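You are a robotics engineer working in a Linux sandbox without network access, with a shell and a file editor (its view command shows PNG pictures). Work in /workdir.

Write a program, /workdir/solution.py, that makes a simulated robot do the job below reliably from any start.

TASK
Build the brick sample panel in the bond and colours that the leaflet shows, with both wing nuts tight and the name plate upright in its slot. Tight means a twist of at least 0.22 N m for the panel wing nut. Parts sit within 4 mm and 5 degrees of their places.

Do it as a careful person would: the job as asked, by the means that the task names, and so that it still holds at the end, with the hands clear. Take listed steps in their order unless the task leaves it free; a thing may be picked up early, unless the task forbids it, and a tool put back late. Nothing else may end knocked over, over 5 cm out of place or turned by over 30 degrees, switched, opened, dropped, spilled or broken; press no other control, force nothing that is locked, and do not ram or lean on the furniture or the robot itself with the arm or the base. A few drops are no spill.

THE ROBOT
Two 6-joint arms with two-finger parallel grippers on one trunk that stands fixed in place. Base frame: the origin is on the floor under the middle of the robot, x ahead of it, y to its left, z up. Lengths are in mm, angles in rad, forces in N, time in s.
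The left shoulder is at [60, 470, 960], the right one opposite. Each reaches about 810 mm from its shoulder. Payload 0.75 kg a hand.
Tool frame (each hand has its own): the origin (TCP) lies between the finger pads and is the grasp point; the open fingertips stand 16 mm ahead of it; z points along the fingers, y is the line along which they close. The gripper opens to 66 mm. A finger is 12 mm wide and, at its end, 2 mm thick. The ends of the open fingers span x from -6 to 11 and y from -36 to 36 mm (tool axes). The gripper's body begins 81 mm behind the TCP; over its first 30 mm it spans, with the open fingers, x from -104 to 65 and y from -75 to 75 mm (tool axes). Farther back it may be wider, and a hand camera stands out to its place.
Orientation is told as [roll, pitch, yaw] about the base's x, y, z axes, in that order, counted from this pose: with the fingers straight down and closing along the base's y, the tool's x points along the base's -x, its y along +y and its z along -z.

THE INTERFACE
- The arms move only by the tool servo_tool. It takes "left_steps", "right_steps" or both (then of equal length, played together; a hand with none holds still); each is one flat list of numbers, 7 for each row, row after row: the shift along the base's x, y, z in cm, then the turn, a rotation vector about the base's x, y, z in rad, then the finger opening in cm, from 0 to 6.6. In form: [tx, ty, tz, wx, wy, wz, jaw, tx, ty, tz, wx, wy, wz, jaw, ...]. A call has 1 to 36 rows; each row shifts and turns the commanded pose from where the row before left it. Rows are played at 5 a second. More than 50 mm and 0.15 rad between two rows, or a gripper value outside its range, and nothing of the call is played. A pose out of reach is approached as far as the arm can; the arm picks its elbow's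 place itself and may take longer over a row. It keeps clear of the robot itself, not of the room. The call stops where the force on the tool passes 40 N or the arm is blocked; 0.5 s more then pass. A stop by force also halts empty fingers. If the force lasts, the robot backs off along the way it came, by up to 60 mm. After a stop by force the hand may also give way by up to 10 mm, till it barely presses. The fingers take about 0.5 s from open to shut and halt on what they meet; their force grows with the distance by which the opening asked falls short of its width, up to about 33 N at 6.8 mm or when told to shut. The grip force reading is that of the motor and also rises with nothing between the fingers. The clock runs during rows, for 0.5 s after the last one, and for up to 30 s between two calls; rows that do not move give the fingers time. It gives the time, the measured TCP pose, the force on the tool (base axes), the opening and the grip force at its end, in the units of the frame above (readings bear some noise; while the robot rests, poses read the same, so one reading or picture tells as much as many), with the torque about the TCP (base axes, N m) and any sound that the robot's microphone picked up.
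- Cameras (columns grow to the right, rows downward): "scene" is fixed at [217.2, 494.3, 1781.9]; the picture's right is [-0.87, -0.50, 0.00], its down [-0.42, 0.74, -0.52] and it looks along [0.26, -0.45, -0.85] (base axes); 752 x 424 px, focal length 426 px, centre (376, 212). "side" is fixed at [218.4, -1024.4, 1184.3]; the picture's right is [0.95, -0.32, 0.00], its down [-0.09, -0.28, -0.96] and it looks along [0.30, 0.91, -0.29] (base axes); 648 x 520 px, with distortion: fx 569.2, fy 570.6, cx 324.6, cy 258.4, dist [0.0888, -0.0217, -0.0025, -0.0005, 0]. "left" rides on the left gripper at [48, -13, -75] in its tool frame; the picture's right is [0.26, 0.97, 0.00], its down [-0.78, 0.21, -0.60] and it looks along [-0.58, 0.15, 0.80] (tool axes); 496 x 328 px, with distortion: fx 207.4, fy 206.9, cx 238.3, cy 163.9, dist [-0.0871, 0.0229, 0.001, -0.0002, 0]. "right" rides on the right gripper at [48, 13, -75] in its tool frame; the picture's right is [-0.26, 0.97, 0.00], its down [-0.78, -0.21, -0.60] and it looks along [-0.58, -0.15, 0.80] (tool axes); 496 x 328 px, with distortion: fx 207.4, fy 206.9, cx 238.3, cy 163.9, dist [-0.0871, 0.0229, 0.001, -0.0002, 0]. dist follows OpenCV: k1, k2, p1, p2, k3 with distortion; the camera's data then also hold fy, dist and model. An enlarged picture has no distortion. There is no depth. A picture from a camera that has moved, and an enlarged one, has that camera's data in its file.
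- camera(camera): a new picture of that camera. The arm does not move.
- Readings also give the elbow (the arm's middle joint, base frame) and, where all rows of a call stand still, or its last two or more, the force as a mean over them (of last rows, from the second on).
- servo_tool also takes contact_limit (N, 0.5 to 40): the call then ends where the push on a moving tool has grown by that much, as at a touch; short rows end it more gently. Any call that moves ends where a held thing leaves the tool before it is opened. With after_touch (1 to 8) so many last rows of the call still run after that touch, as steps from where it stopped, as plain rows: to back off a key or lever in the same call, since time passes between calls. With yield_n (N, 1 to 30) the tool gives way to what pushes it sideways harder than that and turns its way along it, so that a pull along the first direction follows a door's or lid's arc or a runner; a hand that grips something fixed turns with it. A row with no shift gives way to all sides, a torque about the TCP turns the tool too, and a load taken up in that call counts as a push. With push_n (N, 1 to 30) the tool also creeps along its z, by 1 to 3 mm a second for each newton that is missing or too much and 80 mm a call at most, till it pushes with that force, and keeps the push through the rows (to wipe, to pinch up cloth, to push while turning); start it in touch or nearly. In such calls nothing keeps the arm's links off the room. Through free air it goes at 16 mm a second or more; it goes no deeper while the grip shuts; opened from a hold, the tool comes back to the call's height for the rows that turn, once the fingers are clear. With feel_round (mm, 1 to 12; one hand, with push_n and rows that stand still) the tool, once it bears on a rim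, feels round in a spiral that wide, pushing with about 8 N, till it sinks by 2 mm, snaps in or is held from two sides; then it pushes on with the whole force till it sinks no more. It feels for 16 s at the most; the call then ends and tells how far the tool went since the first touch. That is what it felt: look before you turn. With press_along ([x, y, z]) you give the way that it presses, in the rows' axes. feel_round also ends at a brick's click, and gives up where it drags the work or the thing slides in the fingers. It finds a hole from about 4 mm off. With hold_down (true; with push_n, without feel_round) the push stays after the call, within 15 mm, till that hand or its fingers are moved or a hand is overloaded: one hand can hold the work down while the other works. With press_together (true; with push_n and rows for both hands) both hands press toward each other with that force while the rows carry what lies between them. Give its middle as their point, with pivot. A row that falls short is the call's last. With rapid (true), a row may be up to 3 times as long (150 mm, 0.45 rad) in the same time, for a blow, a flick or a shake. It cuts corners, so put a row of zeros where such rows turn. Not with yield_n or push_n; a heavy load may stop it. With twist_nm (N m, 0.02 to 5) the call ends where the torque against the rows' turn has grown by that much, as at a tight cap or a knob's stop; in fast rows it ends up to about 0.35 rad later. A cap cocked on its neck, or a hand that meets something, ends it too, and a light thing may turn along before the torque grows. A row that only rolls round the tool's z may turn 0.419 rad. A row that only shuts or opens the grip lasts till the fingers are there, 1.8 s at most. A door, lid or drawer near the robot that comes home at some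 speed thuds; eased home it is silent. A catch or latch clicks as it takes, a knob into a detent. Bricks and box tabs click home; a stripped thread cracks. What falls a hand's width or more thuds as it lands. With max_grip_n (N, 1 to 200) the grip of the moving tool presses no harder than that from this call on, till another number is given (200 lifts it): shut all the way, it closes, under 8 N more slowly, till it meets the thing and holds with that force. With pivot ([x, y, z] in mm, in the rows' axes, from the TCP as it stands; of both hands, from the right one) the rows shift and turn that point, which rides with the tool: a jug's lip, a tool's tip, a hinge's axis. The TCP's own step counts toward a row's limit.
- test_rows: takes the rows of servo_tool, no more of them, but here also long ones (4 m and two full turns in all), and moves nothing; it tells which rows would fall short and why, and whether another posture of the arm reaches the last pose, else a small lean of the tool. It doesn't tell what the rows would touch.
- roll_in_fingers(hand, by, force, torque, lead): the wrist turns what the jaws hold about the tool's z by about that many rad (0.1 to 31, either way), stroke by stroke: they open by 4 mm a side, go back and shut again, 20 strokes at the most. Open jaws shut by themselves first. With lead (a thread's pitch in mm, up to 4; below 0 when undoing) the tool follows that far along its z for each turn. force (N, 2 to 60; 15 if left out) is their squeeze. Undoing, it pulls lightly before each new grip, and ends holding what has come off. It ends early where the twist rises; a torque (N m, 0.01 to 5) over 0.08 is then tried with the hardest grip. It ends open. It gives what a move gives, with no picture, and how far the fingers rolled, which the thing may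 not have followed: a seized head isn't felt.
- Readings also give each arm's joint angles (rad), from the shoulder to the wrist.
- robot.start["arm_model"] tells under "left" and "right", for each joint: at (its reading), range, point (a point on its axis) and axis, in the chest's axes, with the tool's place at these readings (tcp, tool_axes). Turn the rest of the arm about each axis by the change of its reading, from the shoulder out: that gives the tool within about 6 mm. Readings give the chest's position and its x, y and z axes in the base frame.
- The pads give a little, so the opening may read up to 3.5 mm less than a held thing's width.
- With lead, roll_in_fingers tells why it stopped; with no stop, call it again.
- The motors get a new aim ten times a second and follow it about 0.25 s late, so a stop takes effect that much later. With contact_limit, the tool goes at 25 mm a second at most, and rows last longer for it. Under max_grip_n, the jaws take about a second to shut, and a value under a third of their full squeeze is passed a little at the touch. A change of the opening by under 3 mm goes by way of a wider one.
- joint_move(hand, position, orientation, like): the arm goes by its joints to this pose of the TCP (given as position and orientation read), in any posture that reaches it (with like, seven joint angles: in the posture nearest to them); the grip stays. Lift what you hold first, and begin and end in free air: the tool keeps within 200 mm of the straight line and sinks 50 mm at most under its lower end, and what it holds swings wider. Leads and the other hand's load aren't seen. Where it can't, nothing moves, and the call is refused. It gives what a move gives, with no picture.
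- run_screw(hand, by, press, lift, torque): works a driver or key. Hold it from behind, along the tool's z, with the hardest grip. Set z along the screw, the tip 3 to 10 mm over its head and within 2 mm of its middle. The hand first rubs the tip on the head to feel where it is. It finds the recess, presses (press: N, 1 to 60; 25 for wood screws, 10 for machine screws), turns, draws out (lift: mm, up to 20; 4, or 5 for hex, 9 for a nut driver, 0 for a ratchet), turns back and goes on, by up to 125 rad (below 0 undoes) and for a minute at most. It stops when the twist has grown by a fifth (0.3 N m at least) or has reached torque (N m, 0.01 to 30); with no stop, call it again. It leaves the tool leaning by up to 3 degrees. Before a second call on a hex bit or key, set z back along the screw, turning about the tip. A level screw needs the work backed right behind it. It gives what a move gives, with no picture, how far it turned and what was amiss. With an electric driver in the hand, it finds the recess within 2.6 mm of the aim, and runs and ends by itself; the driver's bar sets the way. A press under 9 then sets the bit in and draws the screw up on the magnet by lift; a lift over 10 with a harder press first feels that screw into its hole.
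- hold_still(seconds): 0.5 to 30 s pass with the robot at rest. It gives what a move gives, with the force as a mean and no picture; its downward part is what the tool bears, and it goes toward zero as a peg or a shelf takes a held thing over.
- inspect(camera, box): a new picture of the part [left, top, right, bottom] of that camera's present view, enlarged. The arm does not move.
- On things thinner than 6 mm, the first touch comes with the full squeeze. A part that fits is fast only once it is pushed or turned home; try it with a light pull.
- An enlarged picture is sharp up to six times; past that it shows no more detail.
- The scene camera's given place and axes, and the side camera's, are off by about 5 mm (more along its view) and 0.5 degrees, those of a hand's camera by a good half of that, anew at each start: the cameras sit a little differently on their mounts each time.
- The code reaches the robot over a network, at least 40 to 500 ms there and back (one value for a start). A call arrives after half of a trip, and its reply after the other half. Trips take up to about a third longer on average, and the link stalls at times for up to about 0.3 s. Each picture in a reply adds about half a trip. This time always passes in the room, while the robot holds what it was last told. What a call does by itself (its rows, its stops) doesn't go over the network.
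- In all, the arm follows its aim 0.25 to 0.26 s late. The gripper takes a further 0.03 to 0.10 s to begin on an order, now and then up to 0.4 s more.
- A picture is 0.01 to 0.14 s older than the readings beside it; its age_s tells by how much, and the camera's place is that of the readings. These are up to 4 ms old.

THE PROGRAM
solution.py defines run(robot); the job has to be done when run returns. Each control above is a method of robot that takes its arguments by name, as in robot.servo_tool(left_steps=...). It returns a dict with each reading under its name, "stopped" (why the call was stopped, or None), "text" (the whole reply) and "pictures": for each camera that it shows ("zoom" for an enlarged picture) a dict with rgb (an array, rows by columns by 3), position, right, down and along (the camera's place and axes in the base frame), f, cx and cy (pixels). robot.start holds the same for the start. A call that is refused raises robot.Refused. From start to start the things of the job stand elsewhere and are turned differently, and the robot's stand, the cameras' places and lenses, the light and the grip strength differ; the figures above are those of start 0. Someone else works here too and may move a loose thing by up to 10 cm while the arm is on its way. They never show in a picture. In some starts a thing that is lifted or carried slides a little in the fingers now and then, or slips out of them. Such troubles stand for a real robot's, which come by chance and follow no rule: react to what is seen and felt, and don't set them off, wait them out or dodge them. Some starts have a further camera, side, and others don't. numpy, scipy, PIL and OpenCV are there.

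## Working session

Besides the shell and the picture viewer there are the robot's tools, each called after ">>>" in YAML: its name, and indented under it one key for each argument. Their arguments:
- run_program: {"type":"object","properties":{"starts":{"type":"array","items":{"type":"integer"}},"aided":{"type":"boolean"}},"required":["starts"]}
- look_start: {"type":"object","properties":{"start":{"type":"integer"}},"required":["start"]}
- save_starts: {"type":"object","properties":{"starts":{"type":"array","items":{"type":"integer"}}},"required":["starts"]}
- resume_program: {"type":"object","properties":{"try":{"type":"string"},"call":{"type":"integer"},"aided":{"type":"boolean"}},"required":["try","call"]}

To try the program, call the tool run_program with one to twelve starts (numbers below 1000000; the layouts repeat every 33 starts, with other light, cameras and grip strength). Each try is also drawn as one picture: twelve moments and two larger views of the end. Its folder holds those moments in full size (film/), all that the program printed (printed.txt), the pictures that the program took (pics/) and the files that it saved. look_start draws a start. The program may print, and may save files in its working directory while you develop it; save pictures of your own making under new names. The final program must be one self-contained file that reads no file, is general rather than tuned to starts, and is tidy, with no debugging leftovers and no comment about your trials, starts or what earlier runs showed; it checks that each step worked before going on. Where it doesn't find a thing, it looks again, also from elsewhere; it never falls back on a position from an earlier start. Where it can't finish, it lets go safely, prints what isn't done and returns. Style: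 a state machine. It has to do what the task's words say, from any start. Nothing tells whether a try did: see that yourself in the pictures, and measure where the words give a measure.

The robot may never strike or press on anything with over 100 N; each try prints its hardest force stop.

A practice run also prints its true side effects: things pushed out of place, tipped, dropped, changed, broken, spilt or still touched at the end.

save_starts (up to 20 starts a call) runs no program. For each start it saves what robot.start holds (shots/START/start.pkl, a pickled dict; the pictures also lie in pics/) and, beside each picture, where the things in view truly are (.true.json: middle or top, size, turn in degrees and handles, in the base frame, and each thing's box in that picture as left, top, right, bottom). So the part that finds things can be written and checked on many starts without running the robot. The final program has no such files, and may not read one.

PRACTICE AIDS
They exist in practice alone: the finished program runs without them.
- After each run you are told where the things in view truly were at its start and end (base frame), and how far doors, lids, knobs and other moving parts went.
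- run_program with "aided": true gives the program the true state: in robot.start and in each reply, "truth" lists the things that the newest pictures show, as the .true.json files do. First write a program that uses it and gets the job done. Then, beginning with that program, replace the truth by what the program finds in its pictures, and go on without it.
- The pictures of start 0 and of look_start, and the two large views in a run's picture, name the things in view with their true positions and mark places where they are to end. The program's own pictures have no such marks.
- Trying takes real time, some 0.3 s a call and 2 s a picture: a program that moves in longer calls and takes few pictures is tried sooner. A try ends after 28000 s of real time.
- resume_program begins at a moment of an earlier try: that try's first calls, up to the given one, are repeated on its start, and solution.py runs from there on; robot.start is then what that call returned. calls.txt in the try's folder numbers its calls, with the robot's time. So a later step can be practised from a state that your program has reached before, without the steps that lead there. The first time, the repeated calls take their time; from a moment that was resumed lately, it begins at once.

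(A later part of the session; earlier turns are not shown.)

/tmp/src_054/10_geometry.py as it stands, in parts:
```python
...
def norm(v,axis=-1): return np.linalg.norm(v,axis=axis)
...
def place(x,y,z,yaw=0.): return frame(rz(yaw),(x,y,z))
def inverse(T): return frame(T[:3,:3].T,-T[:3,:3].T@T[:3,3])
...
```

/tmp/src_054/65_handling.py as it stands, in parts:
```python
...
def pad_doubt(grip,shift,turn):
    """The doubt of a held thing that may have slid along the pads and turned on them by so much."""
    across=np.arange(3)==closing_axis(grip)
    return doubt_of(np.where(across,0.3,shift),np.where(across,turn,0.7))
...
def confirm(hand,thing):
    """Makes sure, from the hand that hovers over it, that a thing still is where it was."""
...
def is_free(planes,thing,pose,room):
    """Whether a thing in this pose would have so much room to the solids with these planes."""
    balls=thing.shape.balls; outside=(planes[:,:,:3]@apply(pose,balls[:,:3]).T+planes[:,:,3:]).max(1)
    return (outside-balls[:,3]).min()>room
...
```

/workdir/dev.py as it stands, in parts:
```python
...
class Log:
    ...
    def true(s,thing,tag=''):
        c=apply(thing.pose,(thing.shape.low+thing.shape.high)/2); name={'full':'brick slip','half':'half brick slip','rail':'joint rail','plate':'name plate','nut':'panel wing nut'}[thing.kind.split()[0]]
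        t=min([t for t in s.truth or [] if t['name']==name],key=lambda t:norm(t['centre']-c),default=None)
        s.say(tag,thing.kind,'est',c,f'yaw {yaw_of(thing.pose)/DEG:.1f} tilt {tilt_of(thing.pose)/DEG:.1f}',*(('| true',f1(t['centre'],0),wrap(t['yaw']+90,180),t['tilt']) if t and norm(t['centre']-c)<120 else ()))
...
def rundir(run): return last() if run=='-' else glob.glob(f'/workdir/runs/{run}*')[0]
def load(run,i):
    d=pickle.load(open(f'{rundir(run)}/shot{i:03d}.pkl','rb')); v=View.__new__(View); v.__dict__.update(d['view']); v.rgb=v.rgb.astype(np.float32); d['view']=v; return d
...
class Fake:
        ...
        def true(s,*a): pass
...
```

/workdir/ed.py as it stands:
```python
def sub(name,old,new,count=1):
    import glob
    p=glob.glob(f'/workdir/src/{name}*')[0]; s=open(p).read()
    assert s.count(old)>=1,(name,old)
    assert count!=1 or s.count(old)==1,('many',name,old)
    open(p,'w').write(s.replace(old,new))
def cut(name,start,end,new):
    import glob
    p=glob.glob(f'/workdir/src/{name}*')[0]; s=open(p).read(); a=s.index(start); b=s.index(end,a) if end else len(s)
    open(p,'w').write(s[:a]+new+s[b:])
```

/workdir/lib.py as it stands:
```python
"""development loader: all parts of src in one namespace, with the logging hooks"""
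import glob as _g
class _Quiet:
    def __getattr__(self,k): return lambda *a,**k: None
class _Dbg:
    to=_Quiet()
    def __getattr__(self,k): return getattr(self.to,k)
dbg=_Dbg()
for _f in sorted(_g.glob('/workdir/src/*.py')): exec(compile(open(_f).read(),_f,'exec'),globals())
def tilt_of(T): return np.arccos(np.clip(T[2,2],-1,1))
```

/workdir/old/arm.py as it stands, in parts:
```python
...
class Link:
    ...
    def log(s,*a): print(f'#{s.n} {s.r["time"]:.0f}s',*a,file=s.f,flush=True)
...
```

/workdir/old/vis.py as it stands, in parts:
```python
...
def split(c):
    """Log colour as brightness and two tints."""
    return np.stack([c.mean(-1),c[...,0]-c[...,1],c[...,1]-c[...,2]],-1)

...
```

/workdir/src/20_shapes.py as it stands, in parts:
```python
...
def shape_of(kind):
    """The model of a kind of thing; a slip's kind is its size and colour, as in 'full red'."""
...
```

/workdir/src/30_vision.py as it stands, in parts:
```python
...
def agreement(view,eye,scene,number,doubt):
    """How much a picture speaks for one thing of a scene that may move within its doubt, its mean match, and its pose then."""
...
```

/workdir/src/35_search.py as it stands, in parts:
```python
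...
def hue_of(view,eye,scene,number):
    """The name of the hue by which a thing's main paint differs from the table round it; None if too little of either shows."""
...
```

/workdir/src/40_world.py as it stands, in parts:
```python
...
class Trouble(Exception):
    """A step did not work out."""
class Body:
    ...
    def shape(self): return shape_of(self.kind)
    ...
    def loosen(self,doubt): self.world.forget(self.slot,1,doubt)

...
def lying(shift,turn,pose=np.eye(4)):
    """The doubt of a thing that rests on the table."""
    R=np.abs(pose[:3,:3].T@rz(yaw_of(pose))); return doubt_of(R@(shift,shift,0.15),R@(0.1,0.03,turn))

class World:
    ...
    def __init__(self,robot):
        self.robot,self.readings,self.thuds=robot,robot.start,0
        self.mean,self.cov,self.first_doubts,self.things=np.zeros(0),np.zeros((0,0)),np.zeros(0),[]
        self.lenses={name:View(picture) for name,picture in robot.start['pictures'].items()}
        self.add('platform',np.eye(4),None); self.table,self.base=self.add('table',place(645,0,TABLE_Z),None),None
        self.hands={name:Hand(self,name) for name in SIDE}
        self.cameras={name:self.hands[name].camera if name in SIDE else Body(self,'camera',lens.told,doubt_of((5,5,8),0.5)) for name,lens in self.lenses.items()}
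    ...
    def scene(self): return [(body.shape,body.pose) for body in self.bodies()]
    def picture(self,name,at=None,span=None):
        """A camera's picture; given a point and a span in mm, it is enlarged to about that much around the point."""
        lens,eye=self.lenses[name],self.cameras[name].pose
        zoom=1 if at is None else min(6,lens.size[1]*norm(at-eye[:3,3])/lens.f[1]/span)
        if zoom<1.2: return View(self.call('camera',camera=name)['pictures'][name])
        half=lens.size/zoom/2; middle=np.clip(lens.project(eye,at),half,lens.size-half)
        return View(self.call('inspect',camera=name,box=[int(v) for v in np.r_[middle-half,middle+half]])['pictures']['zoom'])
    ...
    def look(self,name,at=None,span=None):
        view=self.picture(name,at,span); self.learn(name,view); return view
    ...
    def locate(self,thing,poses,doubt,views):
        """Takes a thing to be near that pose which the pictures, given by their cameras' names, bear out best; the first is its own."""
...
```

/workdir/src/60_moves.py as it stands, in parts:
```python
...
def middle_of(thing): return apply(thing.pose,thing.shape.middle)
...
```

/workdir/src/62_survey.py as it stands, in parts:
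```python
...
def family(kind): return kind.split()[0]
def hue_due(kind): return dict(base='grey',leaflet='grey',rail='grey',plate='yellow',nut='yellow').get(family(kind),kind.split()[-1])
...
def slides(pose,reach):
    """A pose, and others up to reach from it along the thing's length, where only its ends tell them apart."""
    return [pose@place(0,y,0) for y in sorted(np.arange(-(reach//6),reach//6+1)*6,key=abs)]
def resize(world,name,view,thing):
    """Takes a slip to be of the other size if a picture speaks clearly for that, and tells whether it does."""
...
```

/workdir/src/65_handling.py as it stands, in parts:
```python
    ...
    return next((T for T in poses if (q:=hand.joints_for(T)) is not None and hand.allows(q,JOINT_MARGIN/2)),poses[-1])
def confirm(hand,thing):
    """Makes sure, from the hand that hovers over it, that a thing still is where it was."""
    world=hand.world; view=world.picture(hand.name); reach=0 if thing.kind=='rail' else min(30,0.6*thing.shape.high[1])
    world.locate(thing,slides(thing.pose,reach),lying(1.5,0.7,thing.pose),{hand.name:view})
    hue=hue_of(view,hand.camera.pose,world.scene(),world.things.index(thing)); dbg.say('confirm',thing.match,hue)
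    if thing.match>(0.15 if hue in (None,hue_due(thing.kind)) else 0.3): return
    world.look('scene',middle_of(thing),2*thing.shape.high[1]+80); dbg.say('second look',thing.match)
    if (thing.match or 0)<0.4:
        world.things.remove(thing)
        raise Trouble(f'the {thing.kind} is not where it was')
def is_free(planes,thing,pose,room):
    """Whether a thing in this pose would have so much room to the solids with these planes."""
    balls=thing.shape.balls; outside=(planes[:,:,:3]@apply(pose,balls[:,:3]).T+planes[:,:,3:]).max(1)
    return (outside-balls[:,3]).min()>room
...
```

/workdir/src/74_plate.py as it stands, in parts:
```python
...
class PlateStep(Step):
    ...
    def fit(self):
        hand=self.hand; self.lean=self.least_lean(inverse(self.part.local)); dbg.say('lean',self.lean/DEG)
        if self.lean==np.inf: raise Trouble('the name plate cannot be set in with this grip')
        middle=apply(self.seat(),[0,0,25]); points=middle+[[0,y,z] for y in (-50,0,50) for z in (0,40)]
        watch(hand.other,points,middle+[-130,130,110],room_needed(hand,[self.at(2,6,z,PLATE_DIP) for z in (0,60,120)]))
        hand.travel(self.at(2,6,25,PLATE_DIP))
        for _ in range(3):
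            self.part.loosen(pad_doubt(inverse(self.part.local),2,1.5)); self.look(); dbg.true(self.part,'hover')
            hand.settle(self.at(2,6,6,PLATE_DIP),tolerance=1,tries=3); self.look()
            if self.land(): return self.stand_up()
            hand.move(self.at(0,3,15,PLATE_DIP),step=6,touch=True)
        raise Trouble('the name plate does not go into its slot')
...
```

View /workdir/v/a.png

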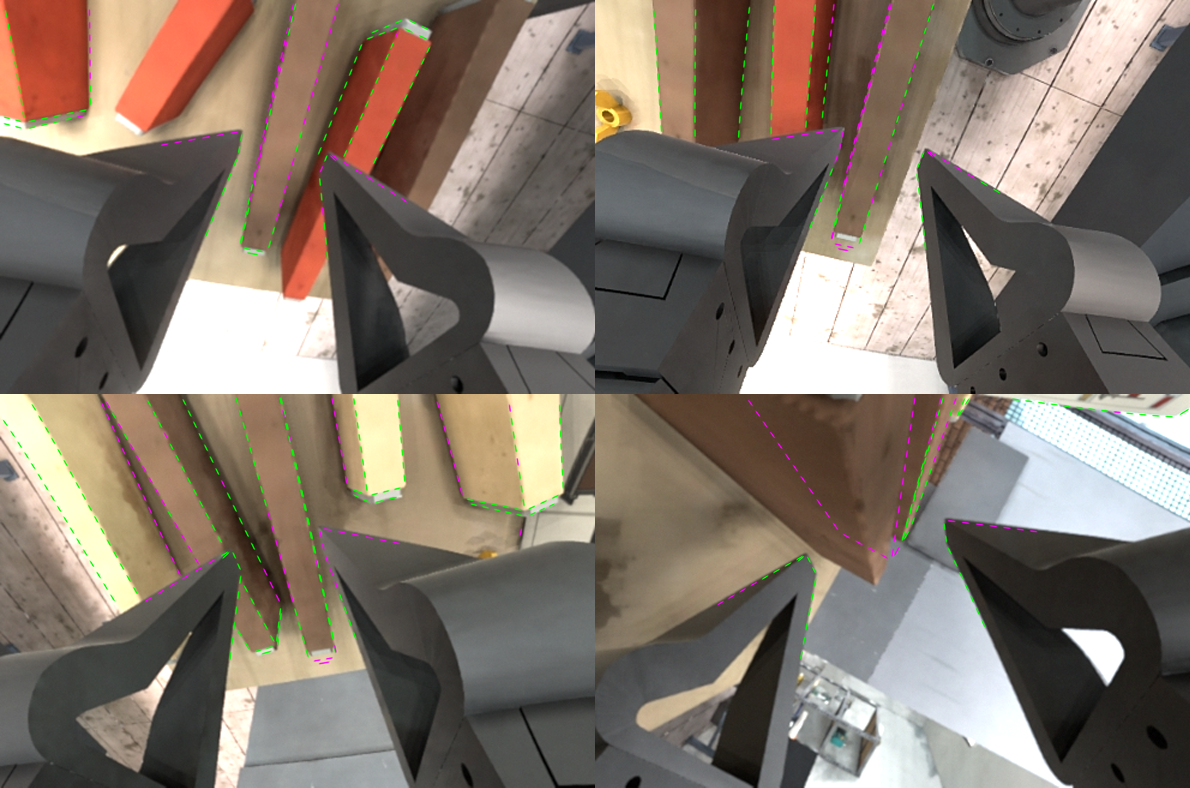

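```bash
cd /workdir && cat > t34.py <<'E'
from dev import *
import sys,re
for run in ['050','051','052','053','054_start24','054_start25','054_start26','054_start27']:
    text=open(rundir(run)+'/log.txt').read()
    for kind,xyz,i in re.findall(r'pick ((?:full|half) \w+) \w+ \[(.*?)\].*\n(?:.*RELOC.*\n)?.* look (\d+) ',text):
        c=load(run,int(i)); v=c['view']; sc=[(shape_of(k),T) for k,T in c['scene']]; near=np.array(xyz.split(),float)[:2]
        n=min((j for j,(k,T) in enumerate(c['scene']) if k==kind),key=lambda j:norm(sc[j][1][:2,3]-near)); T0=sc[n][1]; out=[]
        for y in np.arange(-96,97,6):
            sc[n]=(sc[n][0],T0@place(0,y,0)); s,m,T=agreement(v,c['eye'],sc,n,lying(1.5,0.7,T0)); out.append((s,m,(inverse(T0)@T)[1,3]))
        out=np.array(out); b=out[:,0].argmax(); far=np.abs(out[:,2])>15
        if abs(out[b,2])>2 or out[far,0].max()>out[16,0]-1: print(run,i,kind,f'own {out[16,0]:.1f} m {out[16,1]:.2f} | best {out[b,0]:.1f} at {out[b,2]:.1f} | far {out[far,0].max():.1f} at {out[far][out[far,0].argmax(),2]:.0f}')
E
OMP_NUM_THREADS=1 python3 t34.py
```

```text
053 8 full brown own 16.8 m 0.52 | best 18.5 at -5.2 | far 16.4 at 24
053 16 full brown own 10.0 m 0.49 | best 11.8 at -5.7 | far 10.5 at -24
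054_start24 10 full brown own 21.1 m 0.66 | best 21.4 at -12.0 | far 21.0 at -18
054_start24 18 full brown own 17.1 m 0.53 | best 17.1 at -0.1 | far 16.4 at 18
054_start24 100 full brown own -4.0 m 0.12 | best -3.8 at 42.0 | far -3.8 at 42
054_start24 145 half buff own 0.1 m 0.22 | best 0.1 at 5.9 | far -0.8 at -18
054_start24 162 full red own 31.7 m 0.80 | best 31.7 at -0.1 | far 30.7 at 24
054_start25 8 full brown own 19.1 m 0.63 | best 19.1 at 0.1 | far 18.7 at -18
054_start26 10 full brown own -2.0 m 0.18 | best -1.4 at -10.9 | far -2.4 at -96
054_start26 19 full brown own 6.8 m 0.33 | best 7.6 at 6.6 | far 6.6 at -17
```

```bash
cd /workdir && python3 - <<'E'
from ed import *
cut('65',"def confirm(hand,thing):","def is_free(",'''def confirm(hand,thing):
    """Makes sure, from the hand that hovers over it and if need be from the scene camera, that a thing still is where it was.
    A thing that a survey has found again at the same place is believed."""
    world,was=hand.world,middle_of(thing); view=world.picture(hand.name); reach=dict(full=100,half=60,plate=30,nut=12,rail=0)[family(thing.kind)]
    world.locate(thing,slides(thing.pose,reach),lying(1.5,0.7,thing.pose),{hand.name:view})
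    if resize(world,hand.name,view,thing) or norm(middle_of(thing)-was)>25: raise Trouble(f'the {thing.kind} is not as it was seen')
    hue=hue_of(view,hand.camera.pose,world.scene(),world.things.index(thing)); dbg.say('confirm',thing.match,hue)
    if thing.match>(0.15 if hue in (None,hue_due(thing.kind)) else 0.3): return
    world.look('scene',middle_of(thing),2*thing.shape.high[1]+80); dbg.say('second look',thing.match)
    if (thing.match or 0)<0.33 and not any(norm(was-spot)<12 for spot in world.missed):
        world.things.remove(thing); world.missed.append(was)
        raise Trouble(f'the {thing.kind} is not where it was')
''')
sub('40',"self.robot,self.readings,self.thuds=robot,robot.start,0","self.robot,self.readings,self.thuds,self.missed=robot,robot.start,0,[]")
sub('70',"self.part.loosen(pad_doubt(inverse(self.part.local),2,1.5)); self.look(); dbg.true(self.part,'hover')","self.part.loosen(pad_doubt(inverse(self.part.local),(2,4,2),1.5)); self.look(); dbg.true(self.part,'hover')")
E
./ov 054_start26 170 | sed -n 1,200p | tail -75
```

```text
39:#20 96s missing {'nut': 1}
41:#20 96s STATE fetch the full brown slip 1 of course 1
44:#20 96s pick full brown left [341.4 374.1 740.0] z [0.0 -0.2 -1.0] skew 0.0
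64:#40 128s landed [-9.4 -9.2 -99.2 103.8 -2.2 -2.2] 0 4 11
69:#45 133s rel [0.3 0.2 -0.0] [-0.0 -0.0 0.0] 0.68
70:#45 133s MARK  real 340s
72:#45 133s STATE fetch the full brown slip 2 of course 1
75:#45 133s pick full brown right [471.6 -372.9 740.0] z [0.0 0.2 -1.0] skew 0.0
76:#47 139s RELOCATED 3 [-4.3 -3.4 -5.3 -1.0 -5.6 -1.6 -6.2 -1.2 -7.3 -1.4 -9.2]
84:#53 147s TROUBLE                                                                ~~~~~^^
92:    pick(hand,thing,grip)
94:  File "/workdir/src/65_handling.py", line 72, in pick
97:lib.Trouble: the full brown has left the fingers
99:#53 147s STATE recover the full brown slip 2 of course 1
106:#60 159s missing {}
108:#60 159s STATE fetch the full brown slip 2 of course 1
111:#60 159s pick full brown right [419.5 -366.9 739.9] z [0.0 0.2 -1.0] skew 0.0
131:#80 207s landed [-8.7 -11.0 -96.3 106.7 -2.4 -0.5] 0 4 11
132:#81 208s landed [-8.7 -10.9 -96.2 106.7 -1.5 0.5] 0 4 12.2
133:#82 209s landed [-9.8 -11.4 -96.7 106.3 -1.1 1.4] 0 4 13.4
138:#87 214s rel [1.3 3.4 -1.9] [-0.1 -0.0 -0.3] 0.5
139:#87 214s STATE mend the full brown slip 2 of course 1
144:#99 228s landed [-8.0 -11.0 -96.3 106.6 -2.1 -0.6] 0 4 11
145:#100 230s landed [-9.0 -12.2 -95.6 107.4 -1.0 1.8] 0 4 12.2
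146:#101 231s landed [-10.9 -13.6 -97.4 105.6 1.7 3.0] 0 4 13.4
149:#107 237s landed [-5.3 -8.6 -96.6 106.4 -1.9 -0.9] 3.13 4 11
150:#108 239s landed [-4.7 -9.0 -96.3 106.7 -1.4 -0.1] 3.13 4 12.2
151:#109 240s landed [-8.0 -11.2 -97.2 105.8 -2.1 -0.8] 3.13 4 13.4
152:#110 241s landed [-10.1 -12.8 -96.8 106.2 -1.2 0.4] 3.13 4 14.6
155:#116 246s TROUBLE                                                            ~~~~~^^
164:lib.Trouble: the full brown slip does not go into the channel
166:#116 246s STATE recover the full brown slip 2 of course 1
170:#117 249s TEXT ['stopped in row 6 (right hand): the arm was blocked; the commanded pose is now the measured one']
171:#119 250s TROUBLE "/workdir/src/80_job.py", line 47, in fit
183:lib.Trouble: stopped in row 6 (right hand): the arm was blocked; the commanded pose is now the measured one
185:#119 250s STATE recover the full brown slip 2 of course 1
189:#121 254s TEXT ['stopped in row 5 (right hand): the force on the tool passed its limit at 40 N (the readings are from after the stop); the commanded pose is now the m
190:#123 256s TROUBLE ),HOVER+4)); self.part.loosen(pad_doubt(inverse(self.part.local),2,1.5)); self.look(); dbg.true(self.part,'hover')
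200:lib.Trouble: the right hand has met something
202:#123 256s STATE recover the full brown slip 2 of course 1
206:#125 260s TEXT ['stopped in row 6 (right hand): the arm was blocked; the commanded pose is now the measured one']
207:#127 262s TROUBLE "/workdir/src/80_job.py", line 47, in fit
219:lib.Trouble: stopped in row 6 (right hand): the arm was blocked; the commanded pose is now the measured one
221:#127 262s STATE give_up the full brown slip 2 of course 1
222:#128 264s TEXT ['stopped in row 5 (right hand): the force on the tool passed its limit at 40 N (the readings are from after the stop); the commanded pose is now the m
223:#130 266s TROUBLE n put_down
234:lib.Trouble: the right hand has met something
236:#130 266s STATE finish the full brown slip 2 of course 1
237:#132 270s TEXT ['stopped in row 5 (right hand): the force on the tool passed its limit at 40 N (the readings are from after the stop); the commanded pose is now the m
238:#134 272s TROUBLE kdir/src/80_job.py", line 69, in finish
249:lib.Trouble: the right hand has met something
```

```bash
cd /workdir && sed -n '77,83p;100,135p;145,154p;167,170p' runs/054_start26/log.txt | cut -c1-210; cat rr.py; python3 rr.py 054_start26 50 200 0.3 | tail -32
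```

```text
#47 139s look 19 right q0.38 n273 x2.4 hand[-3.4 0.1 -0.6][-0.1 0.4 -0.1]
#47 139s located full brown [2.3]
#47 139s confirm 0.23 brown
#47 139s seen full brown est [471.8 -384.9 768.5] yaw -1.0 tilt 0.0
#49 141s look 20 right q0.39 n254 x1.1 hand[-0.2 -0.4 -0.1][-0.0 -0.0 -0.0]
#51 144s miss [1.8 -0.6 1.8]
#52 145s shut right [473.6 -392.0 798.9] q [0.11 0.49 1.82 0.21 0.83 1.48] F [1.0 -0.1 -0.2] M [0.05 -0.04 -0.01] gap 19.7 33.3
#54 148s STATE survey the full brown slip 2 of course 1
#60 159s look 21 scene q0.54 n1237 x1.3
#60 159s doubtful
#60 159s found full brown [473.0 -373.0 740.0] -0.86 12.07
#60 159s found nut [541.8 445.2 740.0] -9.07 10.48
#60 159s look 22 scene q0.57 n90 x0.1
#60 159s missing {}
#60 159s STATE choose the full brown slip 2 of course 1
#60 159s STATE fetch the full brown slip 2 of course 1
#60 159s left lean inf
#60 159s right lean 12.0
#60 159s pick full brown right [419.5 -366.9 739.9] z [0.0 0.2 -1.0] skew 0.0
#62 183s look 23 right q0.41 n217 x1.4 hand[-1.1 0.1 -0.4][0.0 0.2 -0.0]
#62 183s located full brown [2.4]
#62 183s confirm 0.24 brown
#62 183s seen full brown est [419.6 -366.8 768.5] yaw 7.1 tilt 0.0
#64 185s look 24 right q0.39 n225 x1.2 hand[0.1 0.5 -0.0][0.0 0.0 -0.0]
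#65 186s miss [-0.1 1.0 0.5]
#66 187s shut right [420.9 -372.0 797.2] q [0.18 0.40 2.01 0.23 0.76 1.38] F [0.4 -1.6 5.5] M [0.13 -0.02 0.01] gap 19.7 32.7
#67 189s STATE fit the full brown slip 2 of course 1
#67 189s lean [16.0 18.0 4.0]
#71 198s look 25 left q0.43 n311 x5.3 hand[-3.7 0.7 -5.6][0.5 0.6 -0.3] full brown[1.8 0.2 -5.7][0.3 -0.5 0.3] m0.58
#72 198s look 26 right q0.44 n287 x4.1 hand[-1.1 -1.6 0.9][-0.1 0.4 -0.1] full brown[-2.0 1.6 1.3][-0.0 -0.5 0.2] m0.54
#72 198s hover full brown est [613.5 -107.7 847.1] yaw 0.0 tilt 18.8
#72 198s lean [18.0 18.0 4.0]
#76 202s look 27 left q0.45 n305 x2.1 hand[-0.0 -0.5 0.4][-0.1 0.0 -0.0] full brown[0.1 -0.0 -0.0][-0.1 0.0 -0.1] m0.60
#76 202s gap [-4.3 -4.8 -98.4 104.6 45.5 46.5]
#78 204s look 28 left q0.48 n242 x2.2 hand[0.3 0.3 0.1][-0.0 0.0 0.0] full brown[-0.2 0.8 -0.3][-0.2 0.5 -0.1] m0.61
#79 204s look 29 right q0.44 n252 x2.1 hand[-0.7 0.7 0.2][-0.0 0.1 0.0] full brown[-1.1 0.8 1.0][0.1 -0.3 0.1] m0.63
#79 204s low full brown est [613.7 -106.8 792.8] yaw -0.0 tilt 17.8
#79 204s edge [-8.1 -8.9 -97.0 106.0 8.9 9.4]
#80 207s landed [-8.7 -11.0 -96.3 106.7 -2.4 -0.5] 0 4 11
#81 208s landed [-8.7 -10.9 -96.2 106.7 -1.5 0.5] 0 4 12.2
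#82 209s landed [-9.8 -11.4 -96.7 106.3 -1.1 1.4] 0 4 13.4
#85 214s STATE check the full brown slip 2 of course 1
#86 214s look 30 left q0.46 n278 x3.5 hand[-0.4 -0.4 0.0][-0.0 -0.0 -0.0]
#100 230s landed [-9.0 -12.2 -95.6 107.4 -1.0 1.8] 0 4 12.2
#101 231s landed [-10.9 -13.6 -97.4 105.6 1.7 3.0] 0 4 13.4
#105 234s look 34 left q0.47 n241 x1.1 hand[0.0 0.1 0.1][0.0 -0.0 -0.0] full brown[0.1 0.4 -0.7][0.7 -0.1 0.1] m0.56
#106 234s look 35 right q0.48 n254 x2.2 hand[-0.1 -0.3 -1.1][-0.1 0.0 0.0] full brown[-0.1 0.1 0.2][0.1 -0.1 0.1] m0.62
#107 237s landed [-5.3 -8.6 -96.6 106.4 -1.9 -0.9] 3.13 4 11
#108 239s landed [-4.7 -9.0 -96.3 106.7 -1.4 -0.1] 3.13 4 12.2
#109 240s landed [-8.0 -11.2 -97.2 105.8 -2.1 -0.8] 3.13 4 13.4
#110 241s landed [-10.1 -12.8 -96.8 106.2 -1.2 0.4] 3.13 4 14.6
#114 244s look 36 left q0.45 n235 x1.6 hand[0.0 -0.0 0.6][-0.0 -0.0 0.0] full brown[0.5 -0.4 -0.3][-0.0 -0.3 -0.4] m0.53
#115 244s look 37 right q0.49 n255 x1.2 hand[-0.0 -0.2 -0.2][-0.0 0.0 -0.0] full brown[-0.1 0.2 0.0][0.1 0.1 0.2] m0.68
#116 246s STATE choose the full brown slip 2 of course 1
#116 246s STATE fit the full brown slip 2 of course 1
#116 246s lean [26.0 26.0 0.0]
#117 249s TEXT ['stopped in row 6 (right hand): the arm was blocked; the commanded pose is now the measured one']
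from dev import *
import sys
rec=pickle.load(open(rundir(sys.argv[1])+'/rec.pkl','rb')); lo,hi=int(sys.argv[2]),int(sys.argv[3])
for i,r in enumerate(rec):
    if lo<=i<hi and r['load']>float(sys.argv[4]):
        s=SIDE[r['h']]; T=chain(s,r['q'])[0]; G=chain(s,r['goal'])[0]
        print(i,r['h'][0],'T' if r['touch'] else '-',r['n'],f1(T[:3,3],0),'q',f1(r['q'],2),'asked',f1((r['goal']-r['start'])*1000,0),'short',f1((r['goal']-r['q'])*1000,0),'aim-q',f1((r['aim']-r['q'])*1000,0),'miss',f1(T[:3,3]-G[:3,3]),'F',f1(r['F'],0),f"sh {gravity(s,r['q'],r['load'])[1]:.1f}")
50 r - 1 [606 -117 818] q [0.59 1.03 0.72 -0.08 1.04 2.10] asked [-14 45 -137 41 138 -48] short [-2 -13 20 3 -10 -4] aim-q [-7 -22 -16 5 -4 -5] miss [0.6 1.2 -2.0] F [-9 -4 -4] sh 12.6
51 r T 7 [602 -118 809] q [0.60 1.00 0.82 -0.08 0.96 2.10] asked [-4 -41 119 -2 -85 13] short [-6 -10 25 -5 -3 11] aim-q [-7 -66 17 -9 -11 14] miss [1.1 6.5 2.5] F [13 10 -6] sh 12.4
52 r T 2 [600 -117 811] q [0.60 0.99 0.85 -0.08 0.94 2.10] asked [-5 -15 35 -6 -8 12] short [-7 3 2 -5 18 10] aim-q [-13 -53 -6 -9 10 14] miss [0.6 7.0 4.0] F [13 11 -7] sh 12.4
53 r T 3 [599 -118 813] q [0.60 0.98 0.85 -0.09 0.95 2.11] asked [-6 -2 12 -6 13 12] short [-7 5 7 0 4 7] aim-q [-12 -51 -1 -3 7 11] miss [0.4 5.6 6.1] F [10 8 -7] sh 12.4
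54 r T 2 [600 -118 826] q [0.60 0.98 0.81 -0.08 1.01 2.12] asked [-4 -3 -33 0 51 8] short [-4 -5 17 -2 -10 3] aim-q [-9 -48 -20 -4 -2 7] miss [0.2 3.2 2.6] F [-2 -1 -6] sh 12.4
55 r - 1 [605 -118 824] q [0.59 1.01 0.75 -0.08 1.03 2.11] asked [-10 25 -40 1 18 -5] short [-5 -3 11 -4 -5 2] aim-q [-10 -16 -21 -1 -1 1] miss [-0.8 3.7 1.4] F [-9 -4 -4] sh 12.5
56 r - 1 [605 -118 824] q [0.59 1.01 0.75 -0.08 1.03 2.11] asked [-5 -3 11 -4 -5 2] short [-5 -3 11 -3 -5 2] aim-q [-11 -25 -2 -7 -1 6] miss [-0.7 3.6 1.4] F [3 3 -4] sh 12.5
57 r T 7 [604 -118 810] q [0.60 1.02 0.77 -0.09 1.00 2.11] asked [-4 10 35 -15 -31 11] short [-8 -6 18 -1 1 9] aim-q [-10 -64 14 -6 -7 14] miss [0.4 6.4 2.4] F [8 7 -6] sh 12.5
58 r T 2 [604 -117 811] q [0.60 1.02 0.78 -0.09 0.99 2.10] asked [-7 -12 29 -2 -5 11] short [-7 -6 18 -3 5 16] aim-q [-14 -64 14 -8 -3 20] miss [1.4 6.6 3.0] F [12 11 -6] sh 12.5
59 r T 2 [602 -118 810] q [0.60 1.01 0.80 -0.09 0.98 2.11] asked [-5 -11 29 -3 0 18] short [-6 -3 12 -3 4 11] aim-q [-14 -61 8 -9 1 15] miss [0.2 5.8 2.3] F [12 10 -8] sh 12.5
60 r T 2 [600 -118 811] q [0.60 1.00 0.81 -0.09 0.98 2.12] asked [-5 -9 22 -4 -1 12] short [-7 0 8 -4 4 7] aim-q [-15 -57 5 -9 5 12] miss [-0.4 6.1 3.4] F [13 12 -7] sh 12.4
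61 r T 3 [601 -117 826] q [0.60 1.00 0.76 -0.09 1.04 2.12] asked [-3 -11 -24 -4 48 9] short [-3 -13 32 -6 -18 5] aim-q [-10 -49 -20 -10 3 9] miss [0.8 3.9 1.8] F [-2 1 -7] sh 12.5
62 r - 1 [605 -117 824] q [0.60 1.02 0.73 -0.09 1.05 2.12] asked [-8 13 -20 -3 7 -2] short [-5 -2 4 -3 1 -0] aim-q [-13 -16 -24 -9 3 -1] miss [-1.3 3.8 0.4] F [-9 -5 -3] sh 12.5
63 r - 1 [605 -117 824] q [0.60 1.02 0.73 -0.09 1.05 2.11] asked [-5 -2 4 -3 1 -0] short [-5 -4 9 -3 -2 9] aim-q [-14 -28 -16 -9 3 10] miss [-1.0 4.0 0.7] F [-4 -1 -4] sh 12.5
64 r T 2 [602 -117 832] q [0.60 1.02 0.69 -0.09 1.11 2.11] asked [0 -34 40 -3 3 10] short [-3 -38 80 -5 -57 8] aim-q [-12 -32 -19 -7 2 9] miss [1.6 3.8 0.4] F [-4 -1 -5] sh 12.5
65 r - 5 [577 -130 817] q [0.62 0.97 0.83 -0.13 1.11 2.18] asked [29 -194 250 -117 -180 80] short [11 -141 105 -75 -176 14] aim-q [-4 -36 -15 -4 1 -3] miss [-20.5 -11.5 -64.4] F [0 1 -5] sh 12.2
67 r - 6 [565 -105 823] q [0.68 0.97 0.82 -0.21 1.11 2.27] asked [11 -141 105 -75 -176 14] short [-53 -139 114 -0 -176 -77] aim-q [-3 -37 -13 -8 -3 2] miss [-32.5 12.6 -57.9] F [0 0 -5] sh 12.2
69 r - 6 [557 -95 830] q [0.72 0.96 0.81 -0.25 1.13 2.29] asked [-53 -139 114 -0 -176 -77] short [-86 -134 123 40 -195 -96] aim-q [-1 -36 -15 -4 -3 2] miss [-40.3 23.3 -51.0] F [-2 -2 -5] sh 12.2
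70 r - 13 [549 -143 812] q [0.65 0.95 0.89 -0.20 1.22 2.22] asked [-505 -685 1244 412 -329 -696] short [-441 -669 1172 368 -418 -626] aim-q [-0 -35 -13 -5 4 2] miss [143.9 227.9 -12.7] F [3 2 -5] sh 11.8
72 r - 10 [534 -175 811] q [0.61 0.86 1.05 -0.17 1.19 2.05] asked [-241 -1335 1200 196 -65 -1301] short [-202 -1248 1033 167 -37 -1137] aim-q [-0 -36 -11 -1 0 2] miss [201.4 177.1 -218.8] F [-1 -1 -5] sh 11.3
```

```bash
cd /workdir && grep -lE "left the fingers|leaves the tool|left the tool|thud" runs/*/log.txt runs/*/printed.txt 2>/dev/null | tr '\n' ' '; echo; grep -hE "TEXT" runs/0[3-5]*/log.txt | sed 's/^#[0-9]* [0-9]*s //' | sed 's/[0-9]\+/N/g' | cut -c1-150 | sort | uniq -c | sort -rn | head -20; sed -n 50,56p runs/054_start26/calls.txt | cut -c1-300; ls runs/054_start26 | grep -v shot | head -20; python3 rr.py 054_start26 30 42 -1
```

```text
runs/048_start38/log.txt runs/050_start20/log.txt runs/054_start26/log.txt runs/048_start38/printed.txt runs/050_start20/printed.txt runs/054_start26/printed.txt 
     23 TEXT ['stopped in row N (left hand): the force on the tool passed its limit at N N (the readings are from after the stop); the commanded pose is now t
      6 TEXT ['stopped in row N (right hand): the torque grew by the amount asked; the commanded pose is now the measured one']
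      6 TEXT ['right hand out of reach, approached as far as the arm can: row N (row N: the arm would meet the other arm; short by N.N mm and N.N rad)']
      4 TEXT ['stopped in row N (left hand): the torque grew by the amount asked; the commanded pose is now the measured one']
      3 TEXT ['stopped in row N (right hand): the force on the tool passed its limit at N N (the readings are from after the stop); the commanded pose is now 
      3 TEXT ['stopped in row N (left hand): the arm was blocked; the commanded pose is now the measured one']
      3 TEXT ['heard: thud']
      2 TEXT ['the right wrist leant on something, up to N N']
      2 TEXT ['stopped in row N (right hand): the arm was blocked; the commanded pose is now the measured one']
      2 TEXT ['stopped in row N (left hand): the held thing left the tool; the commanded pose is now the measured one']
      1 TEXT ['right hand out of reach, approached as far as the arm can: row N (row N: the arm would meet the other arm; short by N.N mm and N.N rad)', 'the 
      1 TEXT ['left hand out of reach, approached as far as the arm can: row N (row N: the arm is stretched; short by N.N mm and N.N rad)']
50 142.9 s servo_tool
51 143.9 s servo_tool
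52 144.9 s servo_tool
53 146.6 s servo_tool
54 147.6 s servo_tool
55 153.3 s servo_tool
56 158.8 s servo_tool
calls.txt
film
film.png
log.txt
pics
printed.txt
rec.pkl
solution.py
state0045.pkl
30 r - 2 [420 -373 795] q [0.18 0.39 2.01 0.23 0.76 1.38] asked [14 72 13 16 -83 -12] short [-2 3 -3 -3 5 -0] aim-q [1 -3 -2 2 3 0] miss [-0.1 1.0 0.4] F [1 0 2] sh 6.0
31 r - 4 [419 -373 861] q [0.18 0.25 1.96 0.18 0.96 1.44] asked [0 -156 -53 -44 204 66] short [-2 -6 -3 -4 1 7] aim-q [-1 -38 -21 -5 10 12] miss [-1.8 1.0 -3.0] F [0 0 -7] sh 7.2
32 l - 10 [496 30 932] q [0.92 0.55 1.49 -1.07 0.48 1.34] asked [-606 1074 -1002 67 -208 481] short [1 0 -4 -3 -0 5] aim-q [2 -9 -16 2 0 3] miss [-0.5 1.2 -1.9] F [-3 4 0] sh 8.1
33 r - 11 [604 -117 872] q [0.59 0.98 0.64 -0.07 1.19 2.09] asked [411 743 -1330 -247 226 652] short [-2 2 -14 2 3 -4] aim-q [-4 -10 -38 3 7 -2] miss [-2.3 -0.4 -3.5] F [-10 -6 -5] sh 12.5
34 r - 1 [604 -117 873] q [0.59 1.00 0.59 -0.06 1.22 2.09] asked [-8 24 -59 8 48 -5] short [-5 4 -15 1 11 -0] aim-q [-8 -6 -46 2 16 0] miss [-2.3 2.4 -2.2] F [-10 -6 -5] sh 12.5
35 r - 1 [604 -117 874] q [0.59 1.01 0.58 -0.05 1.23 2.09] asked [-5 4 -15 1 11 -0] short [-5 1 -7 -3 4 -0] aim-q [-10 -7 -42 -4 13 2] miss [-2.7 3.0 -1.7] F [-10 -6 -6] sh 12.5
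36 r T 4 [607 -118 855] q [0.59 1.01 0.64 -0.06 1.15 2.09] asked [-9 1 83 -2 -87 -3] short [-5 -3 26 -0 -12 -1] aim-q [-11 -24 13 -4 -13 3] miss [0.7 4.7 6.8] F [1 2 -2] sh 12.6
37 r T 3 [605 -117 817] q [0.59 1.04 0.70 -0.05 1.07 2.09] asked [-6 23 77 2 -90 -2] short [-6 -10 17 -3 -6 -2] aim-q [-12 -18 4 -1 -7 -1] miss [-1.0 4.6 -0.9] F [0 2 -2] sh 12.6
38 r T 7 [603 -117 807] q [0.59 1.03 0.77 -0.05 1.00 2.08] asked [-5 -21 86 -5 -68 1] short [-7 -7 18 -5 2 6] aim-q [-8 -62 5 -8 1 11] miss [0.6 6.6 2.3] F [13 10 -7] sh 12.5
39 r T 2 [603 -117 808] q [0.59 1.03 0.77 -0.05 1.00 2.08] asked [-6 -12 29 -5 -3 7] short [-6 -10 28 -5 -3 7] aim-q [-12 -65 15 -9 -4 12] miss [1.8 6.6 3.2] F [12 10 -7] sh 12.5
40 r T 2 [602 -118 808] q [0.59 1.02 0.79 -0.05 0.99 2.09] asked [-4 -16 39 -6 -9 9] short [-4 -7 23 -6 0 5] aim-q [-11 -61 10 -10 -1 10] miss [2.1 6.0 3.9] F [14 11 -7] sh 12.5
41 r T 4 [604 -120 809] q [0.58 1.03 0.76 -0.05 1.01 2.09] asked [-2 8 -19 1 10 -2] short [3 -3 5 1 -8 -2] aim-q [-3 -9 -20 -2 4 -2] miss [0.8 -2.2 -0.3] F [-6 -5 1] sh 9.8
```

```bash
cd /workdir && grep -E -B7 -A1 "thud|left the tool" runs/048_start38/log.txt runs/050_start20/log.txt | grep -vE "^runs/[^ ]*-  " | cut -c6-200 | head -50; python3 rr.py 054_start26 20 27 -1; cat runs/054_start26/printed.txt | head -20
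```

```text
048_start38/log.txt-#328 503s TEXT ['stopped in row 3 (left hand): the force on the tool passed its limit at 53 N (the readings are from after the stop); the commanded pose is now the measured on
048_start38/log.txt-#330 505s TEXT ['stopped in row 3 (left hand): the force on the tool passed its limit at 53 N (the readings are from after the stop); the commanded pose is now the measured on
048_start38/log.txt-#332 508s TEXT ['stopped in row 3 (left hand): the force on the tool passed its limit at 41 N (the readings are from after the stop); the commanded pose is now the measured on
048_start38/log.txt-#334 510s TEXT ['stopped in row 3 (left hand): the force on the tool passed its limit at 40 N (the readings are from after the stop); the commanded pose is now the measured on
048_start38/log.txt-#336 513s TEXT ['stopped in row 5 (left hand): the force on the tool passed its limit at 50 N (the readings are from after the stop); the commanded pose is now the measured on
048_start38/log.txt-#338 516s TEXT ['stopped in row 4 (left hand): the force on the tool passed its limit at 43 N (the readings are from after the stop); the commanded pose is now the measured on
048_start38/log.txt-#339 516s miss [19.4 -8.9 70.0]
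048_start38/log.txt:#340 518s TEXT ['heard: thud']
048_start38/log.txt-#340 518s shut left [549.1 20.8 825.6] q [0.61 1.06 0.73 0.55 0.98 1.88] F [2.1 -1.9 1.3] M [0.11 -0.06 -0.07] gap 0.0 19.0

048_start38/log.txt-#370 568s located rail [7.3]
048_start38/log.txt-#370 568s confirm 0.73 grey
048_start38/log.txt-#370 568s seen rail est [527.2 -21.8 747.1] yaw -2.4 tilt 0.1 | true [528 -23 746] -3.0 0
048_start38/log.txt-#372 570s look 130 left q0.54 n200 x0.6 hand[0.2 0.0 -0.0][0.0 -0.1 -0.0]
048_start38/log.txt-#377 576s TEXT ['stopped in row 3 (left hand): the force on the tool passed its limit at 42 N (the readings are from after the stop); the commanded pose is now the measured on
048_start38/log.txt-#379 578s miss [4.6 0.4 10.3]
048_start38/log.txt-#380 579s shut left [534.6 29.1 766.9] q [0.61 1.15 0.73 0.56 0.99 1.94] F [-20.6 15.6 15.5] M [-0.52 -2.79 2.19] gap 26.4 28.2
048_start38/log.txt:#381 580s TEXT ['stopped in row 3 (left hand): the held thing left the tool; the commanded pose is now the measured one']
048_start38/log.txt-#382 581s TROUBLE dir/src/80_job.py", line 36, in fetch

048_start38/log.txt-#490 750s  half buff est [615.0 147.8 973.0] yaw -0.6 tilt 14.8 | true [617 144 973] -1.0 15
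048_start38/log.txt-#491 751s landed [-6.0 -4.3 -50.8 50.7 2.1 1.2] 4 13.4
048_start38/log.txt-#492 751s snap 165 right 
048_start38/log.txt-#492 751s  half buff est [615.0 147.5 974.1] yaw -0.6 tilt 14.6 | true [617 144 973] -1.0 14
048_start38/log.txt-#493 753s landed [-5.9 -3.4 -50.4 51.1 1.7 0.6] 4 14.6
048_start38/log.txt-#494 753s snap 166 right 
048_start38/log.txt-#494 753s  half buff est [615.0 147.9 973.6] yaw -1.0 tilt 15.5 | true [618 144 973] -2.0 15
048_start38/log.txt:#495 756s TEXT ['heard: thud']
048_start38/log.txt-#497 759s STATE check the half buff slip 1 of course 4

050_start20/log.txt-lib.Trouble: the half red has left the fingers
050_start20/log.txt-
050_start20/log.txt-#184 359s snap 62 scene trouble
050_start20/log.txt-#184 359s STATE recover the half red slip 3 of course 2
050_start20/log.txt-#184 359s STATE survey the half red slip 3 of course 2
050_start20/log.txt:#185 361s TEXT ['stopped in row 1 (left hand): the held thing left the tool; the commanded pose is now the measured one']
050_start20/log.txt-#186 362s TROUBLE          ~~~~~^^

050_start20/log.txt:lib.Trouble: stopped in row 1 (left hand): the held thing left the tool; the commanded pose is now the measured one
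050_start20/log.txt-

050_start20/log.txt-#336 634s shut left [589.5 58.5 942.2] q [0.56 0.78 0.90 0.40 0.83 1.93] F [5.8 -5.3 -0.3] M [-0.06 0.17 0.08] gap 20.0 33.3
050_start20/log.txt-#338 635s look 111 right q0.55 n193 x3.9 hand[-0.2 0.1 -0.6][-0.0 0.0 0.0] full brown[-2.5 -2.2 -1.8][0.1 2.9 1.1] m0.62
050_start20/log.txt-#339 635s look 112 left q0.63 n216 x4.2 hand[1.5 0.1 0.1][-0.1 -0.3 0.2] full brown[0.4 -0.0 -0.0][-0.1 -0.3 -0.1] m0.79
050_start20/log.txt-#339 635s again full brown est [601.7 44.6 918.4] yaw 1.1 tilt 17.6
050_start20/log.txt-#340 639s landed [-18.6 -20.6 -102.4 100.6 3.4 0.2] 4 11
050_start20/log.txt-#341 642s landed [-18.6 -16.8 -101.9 101.1 2.0 1.5] 4 10
050_start20/log.txt-#342 644s landed [-20.2 -17.3 -102.6 100.4 1.8 0.7] 4 9
050_start20/log.txt:#345 650s TEXT ['heard: thud']
050_start20/log.txt-#345 650s STATE check the full brown slip 1 of course 3
20 l - 3 [604 116 850] q [0.60 0.93 0.84 -0.08 0.97 2.17] asked [2 -120 126 -1 -6 3] short [0 5 -5 3 13 -4] aim-q [1 -45 5 2 3 -2] miss [1.8 -0.5 2.8] F [8 -5 -1] sh 9.7
21 r - 16 [468 -391 854] q [0.12 0.37 1.79 0.17 0.99 1.54] asked [-739 -117 246 873 560 469] short [-4 4 2 4 3 -1] aim-q [-6 -30 3 10 5 1] miss [1.4 0.9 2.1] F [5 0 -2] sh 6.4
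22 r - 2 [471 -398 824] q [0.10 0.43 1.80 0.18 0.91 1.50] asked [-21 64 18 19 -78 -42] short [0 -1 2 3 -3 -7] aim-q [-4 -5 4 11 -8 -10] miss [-0.1 -0.4 -0.0] F [1 0 2] sh 6.6
23 r - 3 [473 -393 795] q [0.11 0.50 1.81 0.20 0.84 1.49] asked [13 65 12 19 -78 -18] short [3 -3 9 -0 -8 -4] aim-q [3 -8 12 8 -14 -9] miss [1.8 -1.0 0.8] F [2 1 2] sh 6.8
24 r - 1 [473 -392 796] q [0.11 0.49 1.82 0.21 0.83 1.48] asked [3 -3 9 -0 -8 -4] short [3 4 0 -5 4 7] aim-q [4 -29 6 2 -5 1] miss [1.8 -0.6 1.8] F [5 -0 -1] sh 6.8
25 r - 4 [477 -391 872] q [0.12 0.35 1.75 0.18 1.02 1.53] asked [0 -138 -54 -33 187 54] short [-2 9 9 -5 -0 6] aim-q [-2 -34 -8 -1 1 6] miss [3.9 2.2 6.6] F [-0 -1 -3] sh 8.2
26 r - 24 [186 -166 1037] q [1.53 -0.52 2.46 -1.14 0.68 0.79] asked [1423 -870 702 -1320 -327 -742] short [6 -6 -3 -2 11 6] aim-q [7 -16 4 -9 3 3] miss [0.2 0.6 -3.3] F [-0 3 2] sh 1.8
Trouble: the full brown has left the fingers
Trouble: the full brown slip does not go into the channel
Trouble: stopped in row 6 (right hand): the arm was blocked; the commanded pose is now the measured one
Trouble: the right hand has met something
Trouble: stopped in row 6 (right hand): the arm was blocked; the commanded pose is now the measured one
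Trouble: the right hand has met something
Trouble: the right hand has met something
Not done: the full brown slip 2 of course 1
Not done: the rail on course 1
Not done: the half red slip 1 of course 2
Not done: the full buff slip 2 of course 2
Not done: the half red slip 3 of course 2
Not done: the rail on course 2
Not done: the full brown slip 1 of course 3
Not done: the full brown slip 2 of course 3
Not done: the rail on course 3
Not done: the half buff slip 1 of course 4
Not done: the full red slip 2 of course 4
Not done: the half buff slip 3 of course 4
Not done: the rail on course 4
```

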